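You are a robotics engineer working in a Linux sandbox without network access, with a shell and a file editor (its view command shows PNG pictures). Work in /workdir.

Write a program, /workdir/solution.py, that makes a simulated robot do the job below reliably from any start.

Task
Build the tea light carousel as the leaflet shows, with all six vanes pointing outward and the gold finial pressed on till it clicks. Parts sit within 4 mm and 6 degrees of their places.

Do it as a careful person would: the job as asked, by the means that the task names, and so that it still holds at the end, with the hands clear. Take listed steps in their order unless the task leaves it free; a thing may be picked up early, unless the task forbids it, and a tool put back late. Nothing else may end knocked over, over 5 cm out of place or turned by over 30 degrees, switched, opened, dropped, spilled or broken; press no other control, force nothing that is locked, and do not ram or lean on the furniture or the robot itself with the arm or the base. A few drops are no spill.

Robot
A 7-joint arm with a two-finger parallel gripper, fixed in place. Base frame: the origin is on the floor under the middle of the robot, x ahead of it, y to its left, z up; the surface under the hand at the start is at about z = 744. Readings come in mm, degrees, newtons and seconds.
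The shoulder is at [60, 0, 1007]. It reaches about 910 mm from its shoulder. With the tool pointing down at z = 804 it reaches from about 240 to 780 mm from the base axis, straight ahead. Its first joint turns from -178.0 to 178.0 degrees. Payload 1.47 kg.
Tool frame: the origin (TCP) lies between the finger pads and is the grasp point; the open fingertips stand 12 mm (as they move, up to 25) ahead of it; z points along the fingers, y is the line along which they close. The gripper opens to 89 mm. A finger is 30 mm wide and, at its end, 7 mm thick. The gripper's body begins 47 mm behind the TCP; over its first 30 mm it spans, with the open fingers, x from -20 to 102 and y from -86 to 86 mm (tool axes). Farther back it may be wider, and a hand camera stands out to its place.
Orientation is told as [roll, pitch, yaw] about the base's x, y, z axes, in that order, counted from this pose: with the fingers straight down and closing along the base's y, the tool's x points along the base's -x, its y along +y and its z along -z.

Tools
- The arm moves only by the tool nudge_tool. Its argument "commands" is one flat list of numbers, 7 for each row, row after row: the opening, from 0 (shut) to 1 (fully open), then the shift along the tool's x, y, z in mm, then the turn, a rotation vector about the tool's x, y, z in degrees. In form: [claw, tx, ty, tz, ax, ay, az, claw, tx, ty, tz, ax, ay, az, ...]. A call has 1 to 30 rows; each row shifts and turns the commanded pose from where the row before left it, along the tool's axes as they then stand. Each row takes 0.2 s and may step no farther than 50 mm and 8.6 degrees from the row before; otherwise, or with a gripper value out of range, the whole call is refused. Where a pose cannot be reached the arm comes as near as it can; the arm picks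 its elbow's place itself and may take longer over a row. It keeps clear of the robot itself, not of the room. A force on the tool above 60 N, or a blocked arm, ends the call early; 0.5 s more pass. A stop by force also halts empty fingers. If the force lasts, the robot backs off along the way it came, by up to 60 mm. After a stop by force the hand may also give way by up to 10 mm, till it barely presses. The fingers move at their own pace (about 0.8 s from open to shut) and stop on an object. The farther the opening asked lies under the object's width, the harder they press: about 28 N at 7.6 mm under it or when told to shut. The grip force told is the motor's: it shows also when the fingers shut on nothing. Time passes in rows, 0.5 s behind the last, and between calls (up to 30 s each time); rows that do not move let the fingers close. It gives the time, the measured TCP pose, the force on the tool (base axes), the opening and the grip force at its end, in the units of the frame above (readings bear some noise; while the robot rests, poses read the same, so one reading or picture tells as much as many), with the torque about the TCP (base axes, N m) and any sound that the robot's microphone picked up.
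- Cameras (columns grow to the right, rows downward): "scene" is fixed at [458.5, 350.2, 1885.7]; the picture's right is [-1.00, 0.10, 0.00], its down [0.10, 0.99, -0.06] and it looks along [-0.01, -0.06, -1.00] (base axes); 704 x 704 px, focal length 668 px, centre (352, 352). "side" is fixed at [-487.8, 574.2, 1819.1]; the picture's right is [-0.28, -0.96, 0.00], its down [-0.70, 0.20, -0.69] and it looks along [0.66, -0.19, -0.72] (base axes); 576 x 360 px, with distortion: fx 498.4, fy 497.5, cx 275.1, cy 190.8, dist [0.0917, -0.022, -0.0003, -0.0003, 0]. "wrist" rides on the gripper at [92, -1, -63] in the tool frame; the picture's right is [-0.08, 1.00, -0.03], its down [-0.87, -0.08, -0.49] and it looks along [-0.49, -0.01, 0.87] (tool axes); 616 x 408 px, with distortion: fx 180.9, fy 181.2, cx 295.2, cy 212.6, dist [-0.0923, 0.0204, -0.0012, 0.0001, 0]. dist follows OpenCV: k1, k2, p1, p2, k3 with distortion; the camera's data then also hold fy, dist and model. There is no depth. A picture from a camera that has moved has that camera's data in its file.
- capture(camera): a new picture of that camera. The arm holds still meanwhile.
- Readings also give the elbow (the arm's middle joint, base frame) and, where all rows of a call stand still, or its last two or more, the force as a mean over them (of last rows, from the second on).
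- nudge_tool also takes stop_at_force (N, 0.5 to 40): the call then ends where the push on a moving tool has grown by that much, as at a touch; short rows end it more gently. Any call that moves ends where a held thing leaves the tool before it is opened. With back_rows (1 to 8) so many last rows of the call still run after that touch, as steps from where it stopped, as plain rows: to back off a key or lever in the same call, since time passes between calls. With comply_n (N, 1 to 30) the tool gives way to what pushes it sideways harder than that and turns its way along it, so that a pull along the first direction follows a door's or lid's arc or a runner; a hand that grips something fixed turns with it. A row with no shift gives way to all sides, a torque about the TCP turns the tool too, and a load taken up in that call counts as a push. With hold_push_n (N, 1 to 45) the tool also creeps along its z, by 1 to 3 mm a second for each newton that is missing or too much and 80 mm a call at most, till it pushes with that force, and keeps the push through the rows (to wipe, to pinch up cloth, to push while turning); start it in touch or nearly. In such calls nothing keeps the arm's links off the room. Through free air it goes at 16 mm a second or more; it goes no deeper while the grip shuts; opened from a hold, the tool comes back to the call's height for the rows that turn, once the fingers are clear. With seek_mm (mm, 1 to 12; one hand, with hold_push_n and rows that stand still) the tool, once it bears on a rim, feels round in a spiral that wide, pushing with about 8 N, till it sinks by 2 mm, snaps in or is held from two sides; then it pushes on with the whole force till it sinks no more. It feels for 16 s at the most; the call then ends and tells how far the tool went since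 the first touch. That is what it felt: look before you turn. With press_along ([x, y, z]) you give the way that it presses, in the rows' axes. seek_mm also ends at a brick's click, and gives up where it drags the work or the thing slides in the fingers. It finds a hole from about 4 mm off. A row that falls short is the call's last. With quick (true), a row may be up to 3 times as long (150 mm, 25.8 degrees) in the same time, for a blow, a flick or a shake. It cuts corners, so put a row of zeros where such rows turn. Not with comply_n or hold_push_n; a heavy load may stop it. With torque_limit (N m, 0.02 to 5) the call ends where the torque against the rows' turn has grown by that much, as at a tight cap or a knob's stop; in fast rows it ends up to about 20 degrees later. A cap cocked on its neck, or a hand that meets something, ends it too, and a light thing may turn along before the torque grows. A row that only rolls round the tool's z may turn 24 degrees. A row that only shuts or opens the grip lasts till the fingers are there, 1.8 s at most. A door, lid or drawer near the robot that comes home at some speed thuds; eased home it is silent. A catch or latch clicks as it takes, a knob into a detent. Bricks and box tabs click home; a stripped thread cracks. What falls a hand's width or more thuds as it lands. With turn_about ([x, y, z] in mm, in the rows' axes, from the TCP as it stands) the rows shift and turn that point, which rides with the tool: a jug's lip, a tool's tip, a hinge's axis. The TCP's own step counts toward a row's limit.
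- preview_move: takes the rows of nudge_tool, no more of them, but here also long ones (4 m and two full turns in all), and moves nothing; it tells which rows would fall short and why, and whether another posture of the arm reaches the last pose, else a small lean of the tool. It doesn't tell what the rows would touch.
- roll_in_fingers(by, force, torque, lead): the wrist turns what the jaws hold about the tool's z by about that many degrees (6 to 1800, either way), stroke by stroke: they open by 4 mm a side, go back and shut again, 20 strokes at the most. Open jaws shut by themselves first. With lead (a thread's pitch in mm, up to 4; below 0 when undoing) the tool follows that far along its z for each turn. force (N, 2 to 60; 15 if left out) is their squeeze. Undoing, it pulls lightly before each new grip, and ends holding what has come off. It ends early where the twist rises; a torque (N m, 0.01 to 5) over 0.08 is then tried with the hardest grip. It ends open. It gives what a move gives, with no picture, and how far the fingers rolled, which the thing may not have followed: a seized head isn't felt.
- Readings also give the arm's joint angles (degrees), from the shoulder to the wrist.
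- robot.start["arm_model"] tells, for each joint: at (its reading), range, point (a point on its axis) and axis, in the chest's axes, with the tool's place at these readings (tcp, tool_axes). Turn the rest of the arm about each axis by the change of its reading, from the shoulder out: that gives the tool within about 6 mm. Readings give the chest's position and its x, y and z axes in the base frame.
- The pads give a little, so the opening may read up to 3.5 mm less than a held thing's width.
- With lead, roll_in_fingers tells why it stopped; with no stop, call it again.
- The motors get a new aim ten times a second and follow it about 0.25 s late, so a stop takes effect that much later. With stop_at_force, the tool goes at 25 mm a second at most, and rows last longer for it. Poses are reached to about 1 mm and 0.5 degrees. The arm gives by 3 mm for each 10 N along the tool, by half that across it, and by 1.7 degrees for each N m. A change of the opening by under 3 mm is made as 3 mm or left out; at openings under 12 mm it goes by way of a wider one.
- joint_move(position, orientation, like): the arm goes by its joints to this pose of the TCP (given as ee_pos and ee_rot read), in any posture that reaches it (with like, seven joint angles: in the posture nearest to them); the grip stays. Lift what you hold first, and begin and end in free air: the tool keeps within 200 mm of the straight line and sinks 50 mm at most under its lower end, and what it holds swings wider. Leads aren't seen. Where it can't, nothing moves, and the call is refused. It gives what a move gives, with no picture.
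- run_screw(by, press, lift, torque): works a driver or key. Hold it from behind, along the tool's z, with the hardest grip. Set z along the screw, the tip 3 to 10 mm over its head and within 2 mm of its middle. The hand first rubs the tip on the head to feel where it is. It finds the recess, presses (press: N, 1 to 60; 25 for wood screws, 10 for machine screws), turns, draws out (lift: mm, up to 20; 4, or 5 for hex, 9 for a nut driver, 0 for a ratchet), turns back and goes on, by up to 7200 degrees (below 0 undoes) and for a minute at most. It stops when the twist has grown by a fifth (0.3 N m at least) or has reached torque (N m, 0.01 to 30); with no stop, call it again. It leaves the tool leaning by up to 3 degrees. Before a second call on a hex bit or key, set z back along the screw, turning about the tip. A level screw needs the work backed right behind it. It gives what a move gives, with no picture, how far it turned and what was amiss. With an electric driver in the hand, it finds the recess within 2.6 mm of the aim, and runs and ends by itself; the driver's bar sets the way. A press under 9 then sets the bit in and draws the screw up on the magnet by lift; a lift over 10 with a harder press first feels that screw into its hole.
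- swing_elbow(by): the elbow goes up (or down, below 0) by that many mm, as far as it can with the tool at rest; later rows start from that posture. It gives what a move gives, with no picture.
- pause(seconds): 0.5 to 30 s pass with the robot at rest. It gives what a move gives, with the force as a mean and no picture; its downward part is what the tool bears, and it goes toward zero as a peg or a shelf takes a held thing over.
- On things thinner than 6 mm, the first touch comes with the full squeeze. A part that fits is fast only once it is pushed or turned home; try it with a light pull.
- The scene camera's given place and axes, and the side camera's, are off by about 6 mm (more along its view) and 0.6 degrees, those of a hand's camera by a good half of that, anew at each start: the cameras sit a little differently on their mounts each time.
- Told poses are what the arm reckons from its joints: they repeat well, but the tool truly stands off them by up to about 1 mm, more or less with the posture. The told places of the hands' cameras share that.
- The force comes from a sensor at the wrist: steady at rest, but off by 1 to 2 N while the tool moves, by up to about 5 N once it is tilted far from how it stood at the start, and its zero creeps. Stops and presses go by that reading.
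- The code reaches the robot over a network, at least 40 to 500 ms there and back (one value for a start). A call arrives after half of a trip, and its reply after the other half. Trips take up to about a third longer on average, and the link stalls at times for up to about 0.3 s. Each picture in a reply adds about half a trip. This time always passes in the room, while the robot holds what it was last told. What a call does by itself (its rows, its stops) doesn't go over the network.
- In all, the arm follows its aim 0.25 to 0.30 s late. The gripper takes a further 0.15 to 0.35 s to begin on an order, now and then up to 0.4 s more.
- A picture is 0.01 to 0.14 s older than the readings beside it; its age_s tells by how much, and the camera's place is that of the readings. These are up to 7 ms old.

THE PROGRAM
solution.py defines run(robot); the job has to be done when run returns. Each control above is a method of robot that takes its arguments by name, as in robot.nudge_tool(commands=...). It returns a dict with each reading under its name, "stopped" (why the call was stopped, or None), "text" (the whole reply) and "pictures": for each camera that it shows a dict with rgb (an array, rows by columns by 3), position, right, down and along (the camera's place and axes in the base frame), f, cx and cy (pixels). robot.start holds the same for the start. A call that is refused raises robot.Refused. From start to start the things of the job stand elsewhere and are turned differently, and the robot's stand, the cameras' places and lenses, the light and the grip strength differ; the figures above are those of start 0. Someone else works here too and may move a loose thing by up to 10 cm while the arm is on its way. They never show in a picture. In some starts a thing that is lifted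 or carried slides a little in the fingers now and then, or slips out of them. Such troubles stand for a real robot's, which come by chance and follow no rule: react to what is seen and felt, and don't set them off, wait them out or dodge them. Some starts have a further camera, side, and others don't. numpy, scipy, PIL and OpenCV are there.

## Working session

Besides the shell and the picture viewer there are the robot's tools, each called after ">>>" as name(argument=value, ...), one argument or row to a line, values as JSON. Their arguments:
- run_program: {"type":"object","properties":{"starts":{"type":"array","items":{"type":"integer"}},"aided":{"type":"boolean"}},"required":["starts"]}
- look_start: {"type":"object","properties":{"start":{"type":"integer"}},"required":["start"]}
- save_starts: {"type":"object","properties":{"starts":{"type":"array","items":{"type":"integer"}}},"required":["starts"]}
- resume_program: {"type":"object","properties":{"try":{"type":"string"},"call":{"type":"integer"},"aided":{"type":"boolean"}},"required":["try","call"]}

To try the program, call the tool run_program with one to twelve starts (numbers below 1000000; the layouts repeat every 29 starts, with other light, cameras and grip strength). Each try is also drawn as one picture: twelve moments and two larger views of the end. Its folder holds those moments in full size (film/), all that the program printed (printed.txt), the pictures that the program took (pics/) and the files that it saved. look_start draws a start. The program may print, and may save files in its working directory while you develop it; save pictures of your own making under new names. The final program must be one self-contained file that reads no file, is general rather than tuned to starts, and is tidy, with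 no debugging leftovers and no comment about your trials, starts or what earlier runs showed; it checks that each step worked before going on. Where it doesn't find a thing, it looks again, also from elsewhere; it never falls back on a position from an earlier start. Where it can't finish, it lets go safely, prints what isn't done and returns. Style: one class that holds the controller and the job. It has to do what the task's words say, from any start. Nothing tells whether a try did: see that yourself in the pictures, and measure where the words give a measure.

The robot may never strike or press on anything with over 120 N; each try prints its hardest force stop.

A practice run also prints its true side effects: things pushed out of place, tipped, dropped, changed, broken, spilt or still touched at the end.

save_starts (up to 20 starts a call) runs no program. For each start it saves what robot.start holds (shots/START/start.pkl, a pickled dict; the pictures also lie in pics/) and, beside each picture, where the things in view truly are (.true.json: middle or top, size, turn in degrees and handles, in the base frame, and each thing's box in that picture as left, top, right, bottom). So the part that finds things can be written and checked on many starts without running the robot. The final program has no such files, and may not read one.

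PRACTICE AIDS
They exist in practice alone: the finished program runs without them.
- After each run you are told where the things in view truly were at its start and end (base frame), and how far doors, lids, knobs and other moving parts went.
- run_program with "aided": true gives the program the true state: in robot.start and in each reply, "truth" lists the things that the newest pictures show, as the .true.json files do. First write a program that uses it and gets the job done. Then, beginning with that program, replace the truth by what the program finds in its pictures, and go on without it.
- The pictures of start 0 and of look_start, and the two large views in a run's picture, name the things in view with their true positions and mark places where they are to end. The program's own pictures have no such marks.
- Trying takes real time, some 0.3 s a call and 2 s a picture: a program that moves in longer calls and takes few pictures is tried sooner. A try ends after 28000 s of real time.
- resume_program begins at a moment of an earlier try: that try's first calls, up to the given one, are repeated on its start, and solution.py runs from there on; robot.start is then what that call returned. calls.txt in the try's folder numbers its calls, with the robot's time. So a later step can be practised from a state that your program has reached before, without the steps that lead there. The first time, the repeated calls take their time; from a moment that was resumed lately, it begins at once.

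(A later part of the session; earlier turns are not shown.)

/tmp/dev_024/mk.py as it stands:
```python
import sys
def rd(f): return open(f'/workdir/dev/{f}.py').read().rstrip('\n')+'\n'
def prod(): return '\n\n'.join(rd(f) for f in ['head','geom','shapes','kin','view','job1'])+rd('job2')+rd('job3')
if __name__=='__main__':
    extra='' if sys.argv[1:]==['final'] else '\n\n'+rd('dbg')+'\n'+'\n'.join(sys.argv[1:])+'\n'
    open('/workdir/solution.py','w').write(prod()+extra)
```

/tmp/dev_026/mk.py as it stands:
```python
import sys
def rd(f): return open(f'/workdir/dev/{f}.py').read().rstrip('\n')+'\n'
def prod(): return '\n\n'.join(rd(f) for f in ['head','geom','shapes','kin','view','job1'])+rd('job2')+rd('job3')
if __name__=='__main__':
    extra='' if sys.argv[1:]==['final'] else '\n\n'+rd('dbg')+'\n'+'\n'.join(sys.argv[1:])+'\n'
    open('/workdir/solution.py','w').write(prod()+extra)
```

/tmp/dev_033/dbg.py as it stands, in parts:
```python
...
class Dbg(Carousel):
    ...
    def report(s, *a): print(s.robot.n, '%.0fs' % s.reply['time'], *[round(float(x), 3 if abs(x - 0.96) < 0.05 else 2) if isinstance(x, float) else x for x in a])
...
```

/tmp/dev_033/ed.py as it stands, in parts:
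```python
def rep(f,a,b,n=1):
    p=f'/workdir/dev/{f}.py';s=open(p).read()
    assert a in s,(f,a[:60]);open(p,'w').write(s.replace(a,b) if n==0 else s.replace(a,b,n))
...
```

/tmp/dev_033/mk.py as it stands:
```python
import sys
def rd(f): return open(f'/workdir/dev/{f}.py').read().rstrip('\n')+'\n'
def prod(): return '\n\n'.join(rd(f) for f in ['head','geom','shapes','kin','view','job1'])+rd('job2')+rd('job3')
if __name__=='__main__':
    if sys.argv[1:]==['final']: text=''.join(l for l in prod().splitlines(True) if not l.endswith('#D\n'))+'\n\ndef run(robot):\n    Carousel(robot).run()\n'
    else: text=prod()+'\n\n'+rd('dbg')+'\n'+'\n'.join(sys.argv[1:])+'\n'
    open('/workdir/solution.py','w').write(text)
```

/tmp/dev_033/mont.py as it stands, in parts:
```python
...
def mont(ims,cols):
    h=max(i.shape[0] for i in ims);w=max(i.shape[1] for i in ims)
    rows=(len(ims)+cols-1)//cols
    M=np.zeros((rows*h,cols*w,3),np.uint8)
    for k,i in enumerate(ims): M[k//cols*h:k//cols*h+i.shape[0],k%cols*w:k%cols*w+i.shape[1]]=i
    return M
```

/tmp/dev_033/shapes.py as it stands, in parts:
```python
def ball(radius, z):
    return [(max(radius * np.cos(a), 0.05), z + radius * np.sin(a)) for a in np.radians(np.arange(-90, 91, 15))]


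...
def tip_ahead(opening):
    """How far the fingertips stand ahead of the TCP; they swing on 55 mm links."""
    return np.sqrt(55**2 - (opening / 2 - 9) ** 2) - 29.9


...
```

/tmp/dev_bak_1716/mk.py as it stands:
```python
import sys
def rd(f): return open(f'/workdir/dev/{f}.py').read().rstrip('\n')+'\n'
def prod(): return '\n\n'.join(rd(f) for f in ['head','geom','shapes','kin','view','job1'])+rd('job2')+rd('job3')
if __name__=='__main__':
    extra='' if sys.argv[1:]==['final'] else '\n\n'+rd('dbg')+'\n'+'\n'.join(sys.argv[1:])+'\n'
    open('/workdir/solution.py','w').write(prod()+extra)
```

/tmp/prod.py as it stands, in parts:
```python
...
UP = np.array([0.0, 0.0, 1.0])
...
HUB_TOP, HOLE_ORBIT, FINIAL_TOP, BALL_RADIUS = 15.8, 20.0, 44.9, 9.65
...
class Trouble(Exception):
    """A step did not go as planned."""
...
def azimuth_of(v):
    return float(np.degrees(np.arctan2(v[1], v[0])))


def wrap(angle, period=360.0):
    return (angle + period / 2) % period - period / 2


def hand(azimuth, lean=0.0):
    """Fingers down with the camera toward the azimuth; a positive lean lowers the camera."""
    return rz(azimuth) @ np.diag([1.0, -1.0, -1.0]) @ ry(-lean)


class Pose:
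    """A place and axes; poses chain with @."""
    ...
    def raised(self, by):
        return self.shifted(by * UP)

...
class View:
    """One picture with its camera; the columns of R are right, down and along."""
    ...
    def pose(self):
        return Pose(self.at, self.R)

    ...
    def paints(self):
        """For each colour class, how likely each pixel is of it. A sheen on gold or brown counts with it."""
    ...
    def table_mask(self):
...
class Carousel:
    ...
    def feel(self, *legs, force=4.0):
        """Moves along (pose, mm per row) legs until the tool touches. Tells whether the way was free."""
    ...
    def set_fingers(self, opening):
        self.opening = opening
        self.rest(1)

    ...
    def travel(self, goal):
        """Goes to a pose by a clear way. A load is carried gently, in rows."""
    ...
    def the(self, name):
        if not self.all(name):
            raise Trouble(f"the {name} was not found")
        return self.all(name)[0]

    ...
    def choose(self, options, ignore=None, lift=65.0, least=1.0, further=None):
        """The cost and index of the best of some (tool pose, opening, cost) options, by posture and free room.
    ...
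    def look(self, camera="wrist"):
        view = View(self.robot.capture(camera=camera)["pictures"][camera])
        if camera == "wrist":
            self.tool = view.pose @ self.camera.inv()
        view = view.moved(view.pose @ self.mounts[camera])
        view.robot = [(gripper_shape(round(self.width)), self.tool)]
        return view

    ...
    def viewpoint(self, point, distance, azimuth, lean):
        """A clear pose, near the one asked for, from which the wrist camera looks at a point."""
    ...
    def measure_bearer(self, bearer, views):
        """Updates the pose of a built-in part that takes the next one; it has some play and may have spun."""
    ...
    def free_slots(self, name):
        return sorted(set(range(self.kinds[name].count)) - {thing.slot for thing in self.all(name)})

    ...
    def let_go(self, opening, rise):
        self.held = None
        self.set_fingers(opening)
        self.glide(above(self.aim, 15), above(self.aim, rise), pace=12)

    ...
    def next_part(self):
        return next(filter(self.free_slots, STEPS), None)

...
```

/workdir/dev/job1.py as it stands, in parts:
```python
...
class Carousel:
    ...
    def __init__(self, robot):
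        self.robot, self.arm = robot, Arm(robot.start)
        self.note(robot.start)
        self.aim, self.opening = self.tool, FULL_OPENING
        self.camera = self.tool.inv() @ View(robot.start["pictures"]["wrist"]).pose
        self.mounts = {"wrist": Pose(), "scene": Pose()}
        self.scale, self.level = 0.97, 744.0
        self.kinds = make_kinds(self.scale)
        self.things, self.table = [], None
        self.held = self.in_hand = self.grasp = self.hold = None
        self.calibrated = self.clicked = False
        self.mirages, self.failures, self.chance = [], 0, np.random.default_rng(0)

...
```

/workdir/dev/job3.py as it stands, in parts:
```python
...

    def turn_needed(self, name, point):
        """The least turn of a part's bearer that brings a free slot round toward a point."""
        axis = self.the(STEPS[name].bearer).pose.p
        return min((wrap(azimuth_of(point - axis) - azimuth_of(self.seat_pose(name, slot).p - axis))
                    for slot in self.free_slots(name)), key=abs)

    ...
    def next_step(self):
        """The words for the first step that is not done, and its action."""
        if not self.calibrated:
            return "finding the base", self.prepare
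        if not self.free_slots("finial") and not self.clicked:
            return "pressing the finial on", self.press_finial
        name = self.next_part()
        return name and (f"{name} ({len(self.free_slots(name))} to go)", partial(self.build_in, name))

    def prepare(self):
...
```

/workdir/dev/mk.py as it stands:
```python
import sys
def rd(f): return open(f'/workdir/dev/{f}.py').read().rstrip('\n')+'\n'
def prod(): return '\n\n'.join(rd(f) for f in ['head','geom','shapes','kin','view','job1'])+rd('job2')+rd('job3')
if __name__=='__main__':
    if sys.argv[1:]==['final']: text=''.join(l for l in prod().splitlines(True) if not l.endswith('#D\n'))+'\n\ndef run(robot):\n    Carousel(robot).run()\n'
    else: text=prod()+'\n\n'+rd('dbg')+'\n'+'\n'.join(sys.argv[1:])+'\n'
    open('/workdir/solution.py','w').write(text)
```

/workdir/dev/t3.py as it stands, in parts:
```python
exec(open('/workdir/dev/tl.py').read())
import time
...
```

View /workdir/v/a.png

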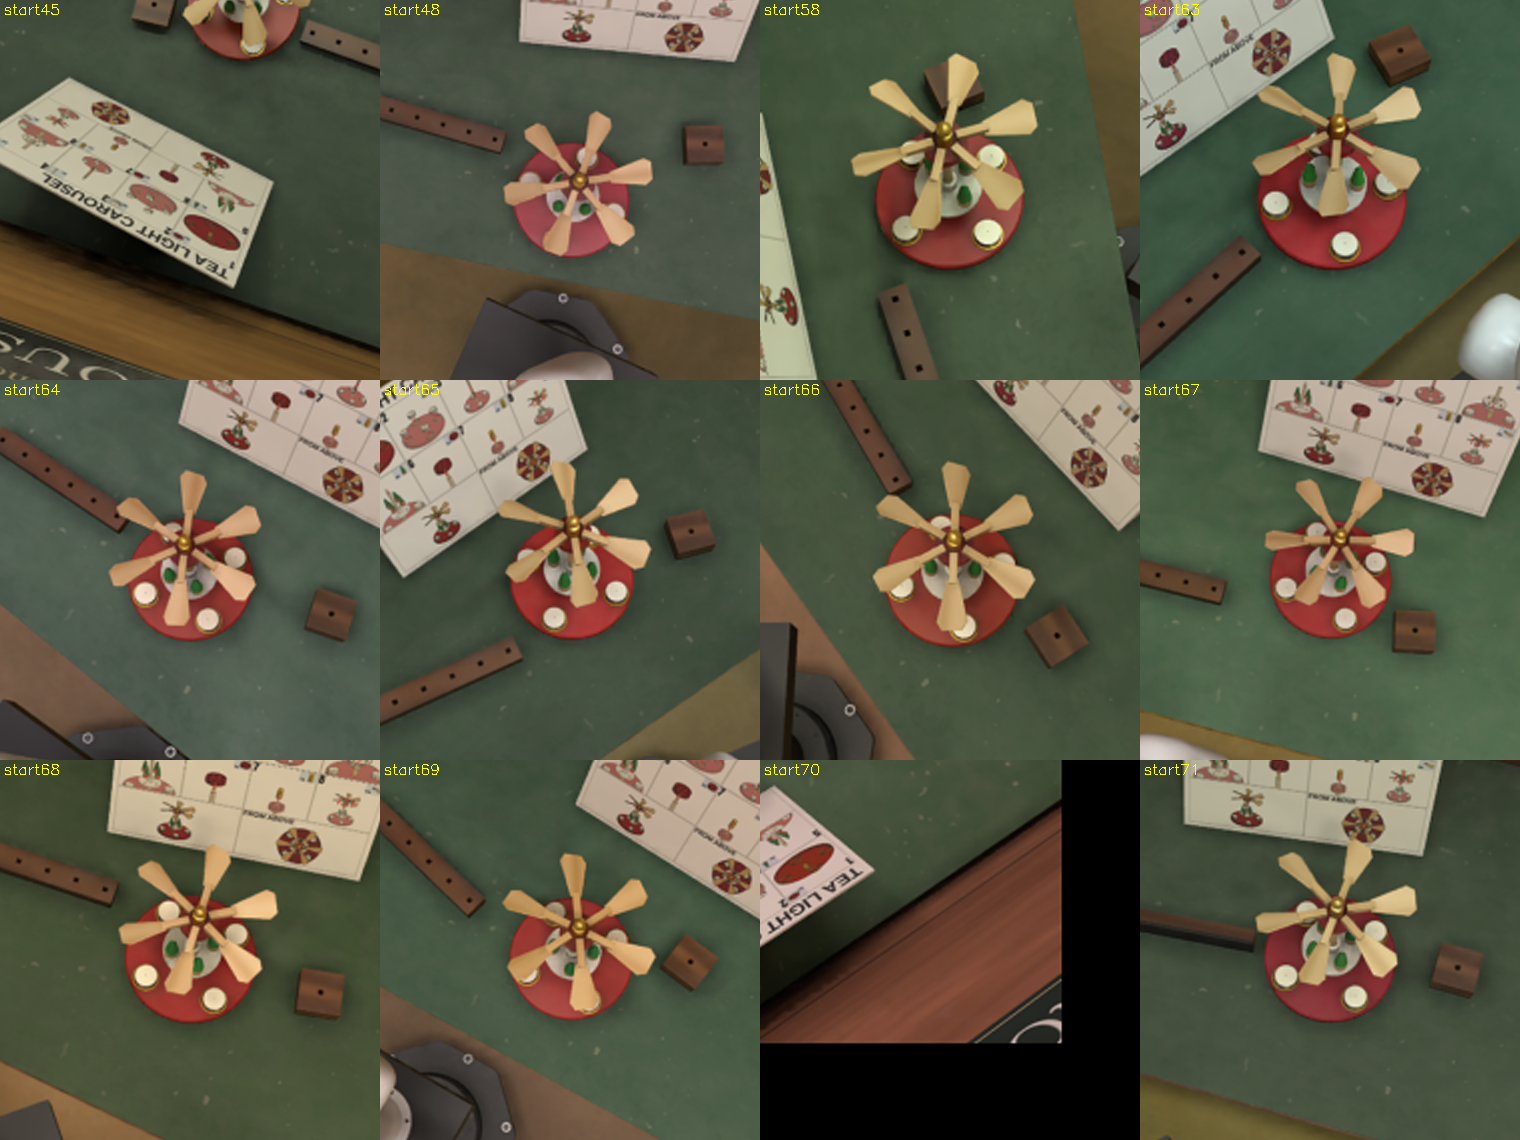

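```bash
cd /workdir && cat dev/ed.py dev/ends && sed -n '/^class Thing/,$p' dev/shapes.py && python3 - <<'EOF'
exec(open('/workdir/dev/ed.py').read())
rep('job3','''    def turn_needed(self, name, point):''','''    def spindle_lean(self):
        """Where the hub stands off the base's axis, by a look from two sides."""
        base, hub, views = self.the("base"), self.the("hub"), []
        for turned in (-60, 60):
            self.travel(self.viewpoint(hub.middle, 220, azimuth_of(base.pose.p - self.arm.shoulder) + turned, -10) or self.aim)
            views.append(self.look())
        for bearer in (base, hub):
            self.measure_bearer(bearer, views)
        self.report("  lean", hub.pose.p - base.pose.p)  #D
        return (hub.pose.p - base.pose.p) * [1, 1, 0]

    def straighten(self):
        """The first vanes tip the spindle in its socket. To right it, the fingers close loosely round the finial's ball."""
        finial, off, width = self.the("finial"), self.spindle_lean(), 2 * BALL_RADIUS * self.scale + 1
        ball = [*self.the("base").pose.p[:2], finial.pose.p[2] + (FINIAL_TOP - BALL_RADIUS) * self.scale]
        options = [(Pose(ball, hand(azimuth_of(off) + 90 + turned, lean)) @ Pose((5 - tip_ahead(width)) * UP), width + 18,
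                    abs(wrap(turned, 180)) / 5 + abs(lean) / 5) for turned, lean in product(range(0, 360, 15), (0, 10, -10))]
        index = self.choose(options, finial, least=4)[1] if np.linalg.norm(off) > 1.5 else None
        if index is not None:
            pose, self.opening, _ = options[index]
            self.travel(pose.raised(45))
            if not self.feel((pose.raised(20), 5), (pose, 2.5), force=3):
                raise Trouble("the fingers met something on their way to the finial")
            for opening in (width + 8, width + 4, width):
                self.set_fingers(opening)
            self.let_go(width + 10, 45)
            off = self.spindle_lean()
        if np.linalg.norm(off) > 3:
            raise Trouble("the spindle still leans")
        self.upright = True

    def turn_needed(self, name, point):''')
rep('job3','''        name = self.next_part()
        return name and (f"{name} ({len(self.free_slots(name))} to go)", partial(self.build_in, name))
''','''        if name := self.next_part():
            return f"{name} ({len(self.free_slots(name))} to go)", partial(self.build_in, name)
        return None if self.upright else ("setting the spindle upright", self.straighten)
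''')
rep('job1','self.calibrated = self.clicked = False','self.calibrated = self.clicked = self.upright = False')
EOF
```

```text
def rep(f,a,b,n=1):
    p=f'/workdir/dev/{f}.py';s=open(p).read()
    assert a in s,(f,a[:60]);open(p,'w').write(s.replace(a,b) if n==0 else s.replace(a,b,n))
def meth(f,name,new):
    """replace a def (method or function) by new text"""
    import re
    p=f'/workdir/dev/{f}.py';s=open(p).read()
    m=re.search(r'^( *)def '+name+r'\(',s,re.M);assert m,name
    e=re.search(r'\n\n+(?= {0,%d}\S)'%len(m.group(1)),s[m.start():])
    end=m.start()+e.start() if e else len(s.rstrip('\n'))
    open(p,'w').write(s[:m.start()]+new.strip('\n')+s[end:])
#!/usr/bin/env python3
# montage of the last film frame round the carousel
import sys,glob,cv2,numpy as np
sys.path.insert(0,'/workdir/dev')
from mont import mont
ims=[]
for d in sorted(glob.glob('/workdir/runs/%03d_*'%int(sys.argv[1]))):
    im=cv2.imread(sorted(glob.glob(d+'/film/*.png'))[-1]);f=im.astype(float)+1
    m=((f[...,2]/f[...,1]>1.7)&(f[...,0]/f[...,1]>0.7)&(f[...,2]>70)).astype(np.uint8)
    m=cv2.morphologyEx(m,cv2.MORPH_CLOSE,np.ones((25,25)));n,l,s,c=cv2.connectedComponentsWithStats(m)
    k=1+np.argmax(s[1:,4]*(s[1:,2:4].max(1)<220)/(100+np.linalg.norm(c[1:]-352,axis=1)));x,y=c[k]
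    z=2.0;im=cv2.warpAffine(im,np.array([[z,0,190-z*x],[0,z,200-z*y]]),(380,380),flags=cv2.INTER_CUBIC)
    cv2.putText(im,d.split('_')[-1],(3,14),0,0.5,(0,255,255));ims.append(im)
cv2.imwrite('/workdir/v/a.png',mont(ims,min(4,len(ims))))
class Thing:
    """A thing on the table. Once built in, it has a bearer and a slot on it."""

    def __init__(self, kind, pose):
        self.kind, self.name = kind, kind.name
        self.seen_close = False
        self.bearer = self.slot = None
        self.riders = []
        self.pose = pose
        self.move_to(pose)

    def move_to(self, pose):
        """Takes the riders along, and notes the room that the thing and all that is under it take up."""
        for rider in self.riders:
            rider.move_to(pose @ self.pose.inv() @ rider.pose)
        self.pose, self.middle, self.columns = pose, pose(self.kind.shape.middle), []
        for solid in self.kind.shape.solids:
            corners = pose(solid.corners)
            corners = np.vstack([corners, corners - 400 * UP])
            faces = np.unique(ConvexHull(corners).equations.round(5), axis=0)
            self.columns.append((corners.min(0), corners.max(0), faces))

    def with_riders(self):
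        """The shape of the thing together with what sits on it."""
        riders = [solid.placed(self.pose.inv() @ rider.pose) for rider in self.riders for solid in rider.kind.shape.solids]
        return Shape(self.kind.shape.parts + riders, span=self.kind.shape.radius + 20)

    def distance(self, points, margins, far):
        """The least distance of points, each less its margin, as long as it is under far."""
        near = np.hypot(*(points - self.middle)[:, :2].T) < self.kind.shape.radius + margins + far
        points, margins, least = points[near], margins[near], far
        for low, high, faces in self.columns if near.any() else ():
            outside = np.maximum(low - points, points - high).max(1)
            near = outside < margins + least
            if near.any():
                gaps = np.maximum((points[near] @ faces[:, :3].T + faces[:, 3]).max(1), outside[near])
                least = min(least, (gaps - margins[near]).min())
        return least
```

```bash
cd /workdir && dev/w 34 67 112 190 | cut -c1-150; dev/x "
near([(34,67,n,'tea light',45) for n in [k for k in Run((34,67)).L if 115<k<140][-8:]])"
```

```text
116 recognise tea light {} True 0.82 [ 585. -526. 732.] [1.02 0.72 1. ] 0.997
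116 plan True 8.92 az -32 z [ 0.2 -0.14 -0.97] gc 0.4 cpu 0.6
119 feel True off [-0.08 0.32 0.03] F [-0.3, -0.1, -0.1]
120 fingers 36.66 36.3 0.0 F [-0.2, -0.1, -0.2]
121 fingers 31.66 34.8 7.6 F [-0.3, -0.1, -0.1]
122 inhand False [ 0.43 -0.2 0.55] [0.72 0.78 0.2 ]
127 inhand True [0.45 0.14 0.51] [0.33 3.98 0.02] [-0.02 0.29] 0.75
129 bearer [-0.43 -0.15 -0.1 ] [-0.08 0.05 -0.02] tilt [ 0.09 -0.01] [0.56 0.76]
131 feel True off [0.09 0.15 0.15] F [-0.2, 0.3, -0.3]
132 inhand True [ 0.74 -0.03 1.69] [-0.67 -2.77 -0.13] [-0.71 0.37] 0.52
132 bearer [ 0.06 -0.04 0.13] [-0.02 0. -0. ] tilt [0.09 0.01] [0.55 0.77 0.55]
133 feel False off [ 0. -0.57 4.37] F [-0.8, -0.1, 0.3]
136 inhand False [-0.22 -0.1 0.06] [-0.19 -0.21 -0.07] [-0.01 0.19] 0.28
138 inhand True [-1.32 0.18 -1.02] [ 0.2 -18.34 0.07] [-0.02 0.42] 0.7
138 bearer [-0.07 -0.01 0.04] [ 0.02 -0. 0.02] tilt [ 0.09 -0.01] [0.54 0.7 ]
140 feel True off [ 0.41 -0.4 0.63] F [-0.1, 0.2, -0.7]
141 bearer [ 0.12 0.05 -0.04] [-0.02 0. 0.03] tilt [0.09 0. ] [0.52 0.71 0.77]
142 feel False off [-0.05 -1.2 4.67] F [-0.2, -0.3, -0.7]
144 feel False off [ 0.3 -0.55 5.17] F [0.0, 0.6, -0.2]
146 feel False off [-0.2 -0.25 5.07] F [-0.2, -0.1, -0.6]
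149 inhand True [-1.45 -0. -1.68] [ 0.01 -2.81 0.15] [-0.67 0.44] 0.62
151 bearer [-0.08 -0.03 0.23] [ 0.04 0.01 -0.05] tilt [ 0.1 -0.04] [0.68 0.72]
153 feel True off [ 0.53 -0.42 0.71] F [-0.2, 0.2, -0.6]
154 bearer [ 0.06 -0.03 0.06] [-0.01 -0.01 0.04] tilt [ 0.09 -0.02] [0.67 0.72 0.74]
155 feel False off [ 0.65 -0.51 4.88] F [0.2, 0.4, -0.3]
157 feel False off [-0.25 0.19 5.48] F [-0.1, 0.1, -0.6]
159 feel False off [ 0.1 -0.06 4.88] F [-0.4, 0.3, -0.3]
161 feel False off [-0.2 -0.17 4.18] F [-0.1, 0.0, -0.6]
tea light (1 to go): the tea light did not go in.
163 feel True off [-0.04 -0.21 0.29] F [-0.4, 0.2, -0.9]
163 PUTDOWN
166 feel False off [ 0.29 -0.53 4.23] F [0.0, 0.5, -0.5]
167 fingers 69.66 69.9 0.1 F [0.0, 0.4, -0.5]
171 survey {}
171 ===== tea light
171 plan True 8.37 az -90 z [ 0. 0. -1.] gc 0.0 cpu 0.5
176 recognise tea light {} True 0.81 [ 365. -422. 731.] [-0.44 -0.76 0.02] 1.0
176 plan True 8.31 az -87 z [-0. 0. -1.] gc 0.0 cpu 0.5
179 feel True off [-0.36 -0.85 0.02] F [0.0, 0.4, -0.4]
180 fingers 36.66 37.2 0.0 F [0.1, 0.4, -0.3]
181 fingers 31.66 34.8 7.8 F [0.1, 0.3, -0.3]
190 bearer [ 0.21 0.7 -0.3 ] [ 0.03 -0.06 -0.02] tilt [ 0.03 -0.06] [0.74 0.62]
```

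View /workdir/v/a.png

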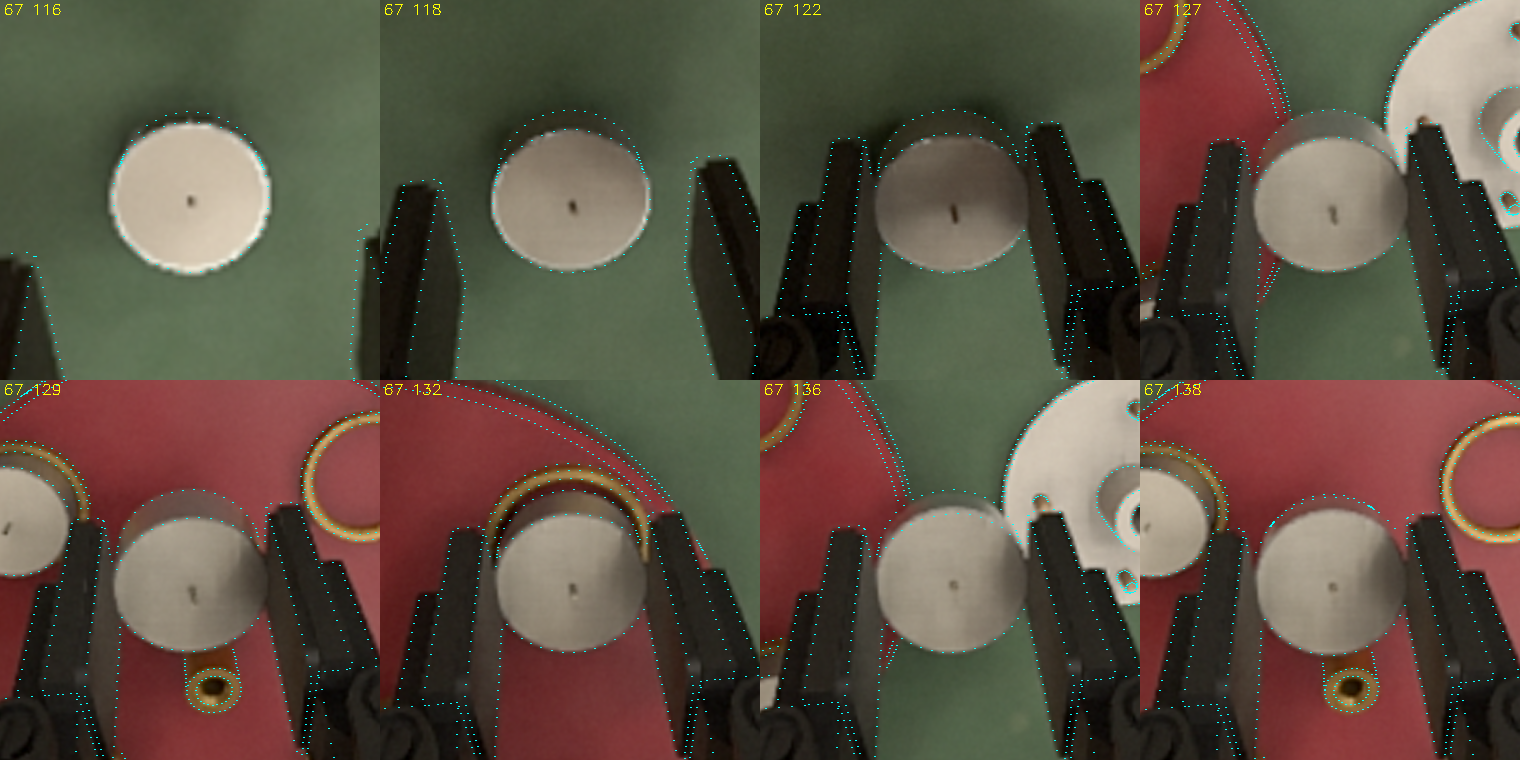

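```bash
cd /workdir && cat > dev/ends <<'EOF'
#!/usr/bin/env python3
# montage of the last film frame round the carousel
exec(open('/workdir/dev/tl.py').read())
ims=[]
for d in sorted(glob.glob('/workdir/runs/%03d_*'%int(sys.argv[1]))):
    im=cv2.imread(sorted(glob.glob(d+'/film/*.png'))[-1]);v=View(dict(json.load(open(sorted(glob.glob(d+'/pics/*scene.json'))[0])),rgb=im[:,:,::-1]))
    m=cv2.GaussianBlur((v.paints['red']*v.table_mask()).astype(np.float32),(0,0),25);y,x=np.unravel_index(m.argmax(),m.shape)
    z=1.5;im=cv2.warpAffine(im,np.array([[z,0,150-z*x],[0,z,160-z*y]]),(300,300),flags=cv2.INTER_CUBIC)
    cv2.putText(im,d.split('_')[-1],(3,14),0,0.5,(0,255,255));ims.append(im)
cv2.imwrite('/workdir/v/a.png',mont(ims,min(4,len(ims))))
EOF
dev/ends 34; dev/x "
seen={}
for d in sorted(glob.glob('runs/02[1-7]_*')+glob.glob('runs/034*')):
    r,s=d.split('/')[-1].split('_start')
    if 'END None' in open(d+'/printed.txt').read(): seen[int(s)%29]=(int(r),int(s))
for k,rs in sorted(seen.items()):
    R=Run(rs);j,v=R.at(max(R.L),'after');j.reply=dict(time=0)
    if not j.all('finial') or len([t for t in j.all('vane') if t.bearer])<6: continue
    base,hub,finial=map(j.the,('base','hub','finial'));out=azimuth_of(base.pose.p-j.arm.shoulder)
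    vp=[j.viewpoint(hub.middle,220,out+t,-10) for t in (-60,60)];res=[]
    for a in (0,45,90):
        width=19.8;ball=[*base.pose.p[:2],finial.pose.p[2]+34]
        O=[(Pose(ball, hand(out+a + 90 + turned, lean)) @ Pose((5 - tip_ahead(width)) * UP), width + 18,abs(wrap(turned, 180)) / 5 + abs(lean) / 5) for turned, lean in product(range(0, 360, 15), (0, 10, -10))]
        c,i=j.choose(O,finial,least=4);res.append(None if i is None else (round(float(c),1),int(wrap(i//3*15,180)),int(i%3)))
    print(rs,(hub.pose.p-base.pose.p)[:2].round(1),[p is not None for p in vp],res)
"
```

```text
(34, 58) [0.9 0.4] [True, True] [(0.8, 0, 0), (0.8, 0, 0), (0.8, 0, 0)]Traceback (most recent call last):
  File "<string>", line 8, in <module>
    R=Run(rs);j,v=R.at(max(R.L),'after');j.reply=dict(time=0)
                  ~~~~^^^^^^^^^^^^^^^^^^
  File "<string>", line 32, in at
  File "/tmp/prod.py", line 912, in __init__
    self.kinds = make_kinds(self.scale)
                 ~~~~~~~~~~^^^^^^^^^^^^
  File "/tmp/prod.py", line 340, in make_kinds
    finial = [lathe([(9.95, 0), (9.95, 24), (5.4, 26.8)], "gold"), lathe(ball(BALL_RADIUS, FINIAL_TOP - BALL_RADIUS), "gold")]
                                                                         ~~~~^^^^^^^^^^^^^^^^^^^^^^^^^^^^^^^^^^^^^^^
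TypeError: 'list' object is not callable
```

```bash
cd /workdir && sed -i 's/^def ball(radius, z)/def ball_profile(radius, z)/; s/lathe(ball(BALL/lathe(ball_profile(BALL/' dev/shapes.py && dev/x "
seen={}
for d in sorted(glob.glob('runs/02[1-7]_*')+glob.glob('runs/034*')):
    r,s=d.split('/')[-1].split('_start')
    if 'END None' in open(d+'/printed.txt').read(): seen[int(s)%29]=(int(r),int(s))
for k,rs in sorted(seen.items()):
    R=Run(rs);j,v=R.at(max(R.L),'after');j.reply=dict(time=0)
    if not j.all('finial') or len([t for t in j.all('vane') if t.bearer])<6: continue
    base,hub,finial=map(j.the,('base','hub','finial'));out=azimuth_of(base.pose.p-j.arm.shoulder)
    vp=[j.viewpoint(hub.middle,220,out+t,-10) for t in (-60,60)];res=[]
    for a in (0,45,90):
        width=19.8;ball=[*base.pose.p[:2],finial.pose.p[2]+34]
        O=[(Pose(ball, hand(out+a + 90 + turned, lean)) @ Pose((5 - tip_ahead(width)) * UP), width + 18,abs(wrap(turned, 180)) / 5 + abs(lean) / 5) for turned, lean in product(range(0, 360, 15), (0, 10, -10))]
        c,i=j.choose(O,finial,least=4);res.append(None if i is None else (round(float(c),1),int(wrap(i//3*15,180)),int(i%3)))
    print(rs,(hub.pose.p-base.pose.p)[:2].round(1),[p is not None for p in vp],res)
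"; dev/slips | tail -40 | cut -c1-130
```

```text
(34, 58) [0.9 0.4] [True, True] [(0.8, 0, 0), (0.8, 0, 0), (0.8, 0, 0)]
(27, 60) [ 1.6 -1.6] [True, True] [(0.8, 0, 0), (0.8, 0, 0), (0.8, 0, 0)]
(27, 61) [3.3 1.4] [True, True] [(0.8, 0, 0), (0.8, 0, 0), (0.8, 0, 0)]
(27, 62) [-0.7 -0.6] [True, True] [(1.1, 0, 0), (1.0, 0, 0), (1.0, 0, 0)]
(34, 63) [ 3.4 -0.2] [True, True] [(0.8, 0, 0), (0.8, 0, 0), (0.8, 0, 0)]
(34, 64) [-0.1  0.8] [True, True] [(0.8, 0, 0), (0.7, 0, 0), (0.7, 0, 0)]
(34, 65) [3.1 1. ] [True, True] [(0.9, 0, 0), (0.8, 0, 0), (0.8, 0, 0)]
(34, 66) [ 0.5 -1.5] [True, True] [(0.9, 0, 0), (0.8, 0, 0), (0.8, 0, 0)]
(34, 67) [ 3.7 -0. ] [True, True] [(0.8, 0, 0), (0.8, 0, 0), (0.8, 0, 0)]
(34, 68) [1.2 2.4] [True, True] [(0.8, 0, 0), (0.8, 0, 0), (0.8, 0, 0)]
(34, 69) [ 2.6 -0.1] [True, True] [(0.8, 0, 0), (0.8, 0, 0), (0.8, 0, 0)]
(34, 70) [ 1.1 -0.1] [True, True] [(0.9, 0, 0), (0.8, 0, 0), (0.8, 0, 0)]
(34, 71) [2.7 1.7] [True, True] [(1.0, 0, 0), (0.9, 0, 0), (0.9, 0, 0)]
(27, 43) [1.9 2. ] [True, True] [(0.8, 0, 0), (0.8, 0, 0), (0.8, 0, 0)]
(27, 44) [ 2.  -1.7] [True, True] [(0.8, 0, 0), (0.8, 0, 0), (0.8, 0, 0)]
(34, 45) [ 2.1 -0.3] [True, True] [(0.8, 0, 0), (0.8, 0, 0), (0.8, 0, 0)]
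(27, 46) [2.5 0.4] [True, True] [(0.9, 0, 0), (0.9, 0, 0), (0.9, 0, 0)]
(27, 47) [2.4 2. ] [True, True] [(0.8, 0, 0), (0.9, 0, 0), (0.8, 0, 0)]
(34, 48) [1.8 1. ] [True, True] [(0.8, 0, 0), (0.8, 0, 0), (0.8, 0, 0)]
011_start4 tea light pick 1 grip (43, 83) n 44 44 85.8 s nudge_tool
015_start6 tree pick 7 grip (170, 316) n 173 173 322.6 s nudge_tool
020_start6 hub pick 11 grip (287, 527) n 290 290 532.7 s nudge_tool
020_start6 vane pick 19 grip (489, 894) n 491 491 896.4 s nudge_tool
021_start11 vane pick 14 grip (422, 716) n 423 423 715.6 s capture
021_start11 vane pick 19 grip (610, 1062) n 615 615 1070.7 s nudge_tool
022_start13 vane pick 16 grip (561, 1089) n 563 563 1091.8 s nudge_tool
022_start13 vane pick 20 grip (658, 1270) n 661 661 1276.2 s nudge_tool
022_start16 tea light pick 2 grip (74, 157) n 76 76 160.4 s nudge_tool
022_start16 tree pick 9 grip (270, 542) n 273 273 548.1 s nudge_tool
022_start16 vane pick 15 grip (440, 894) n 451 451 914.8 s nudge_tool
023_start18 vane pick 6 grip (166, 276) n 186 186 311.2 s nudge_tool
023_start18 vane pick 15 grip (418, 722) n 420 420 724.3 s nudge_tool
024_start29 tea light pick 6 grip (163, 280) n 165 165 282.5 s nudge_tool
024_start34 tea light pick 2 grip (49, 90) n 51 51 92.3 s nudge_tool
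024_start34 tea light pick 5 grip (119, 200) n 121 121 201.9 s nudge_tool
025_start33 tea light pick 7 grip (143, 273) n 143 143 272.7 s nudge_tool
026_start33 tea light pick 5 grip (153, 286) n 153 153 286.3 s nudge_tool
027_start47 tree pick 7 grip (202, 343) n 204 204 345.6 s nudge_tool
027_start48 tea light pick 4 grip (123, 231) n 130 130 245.6 s nudge_tool
027_start58 vane pick 18 grip (499, 855) n 502 502 860.5 s nudge_tool
027_start63 tea light pick 2 grip (62, 131) n 64 64 132.9 s nudge_tool
034_start71 vane pick 14 grip (430, 766) n 433 433 775.2 s nudge_tool
034_start71 vane pick 19 grip (572, 1013) n 575 575 1018.1 s nudge_tool
```

```bash
cd /workdir && python3 dev/mk.py && sed -i "s/if k=='recognise' and 'True' in l and nums\[1\]>0.6 and abs(nums\[5\])+abs(nums\[6\])<8: continue/if k=='recognise' and 'True' in l and nums[1]>0.6 and abs(nums[5])+abs(nums[6])<16: continue/; s/max(map(abs,nums\[1:4\]))<0.8 and max(map(abs,nums\[4:7\]))<3.5/max(map(abs,nums[1:4]))<1.2 and max(map(abs,nums[4:7]))<5/" dev/q
```

```text
(no output)
```

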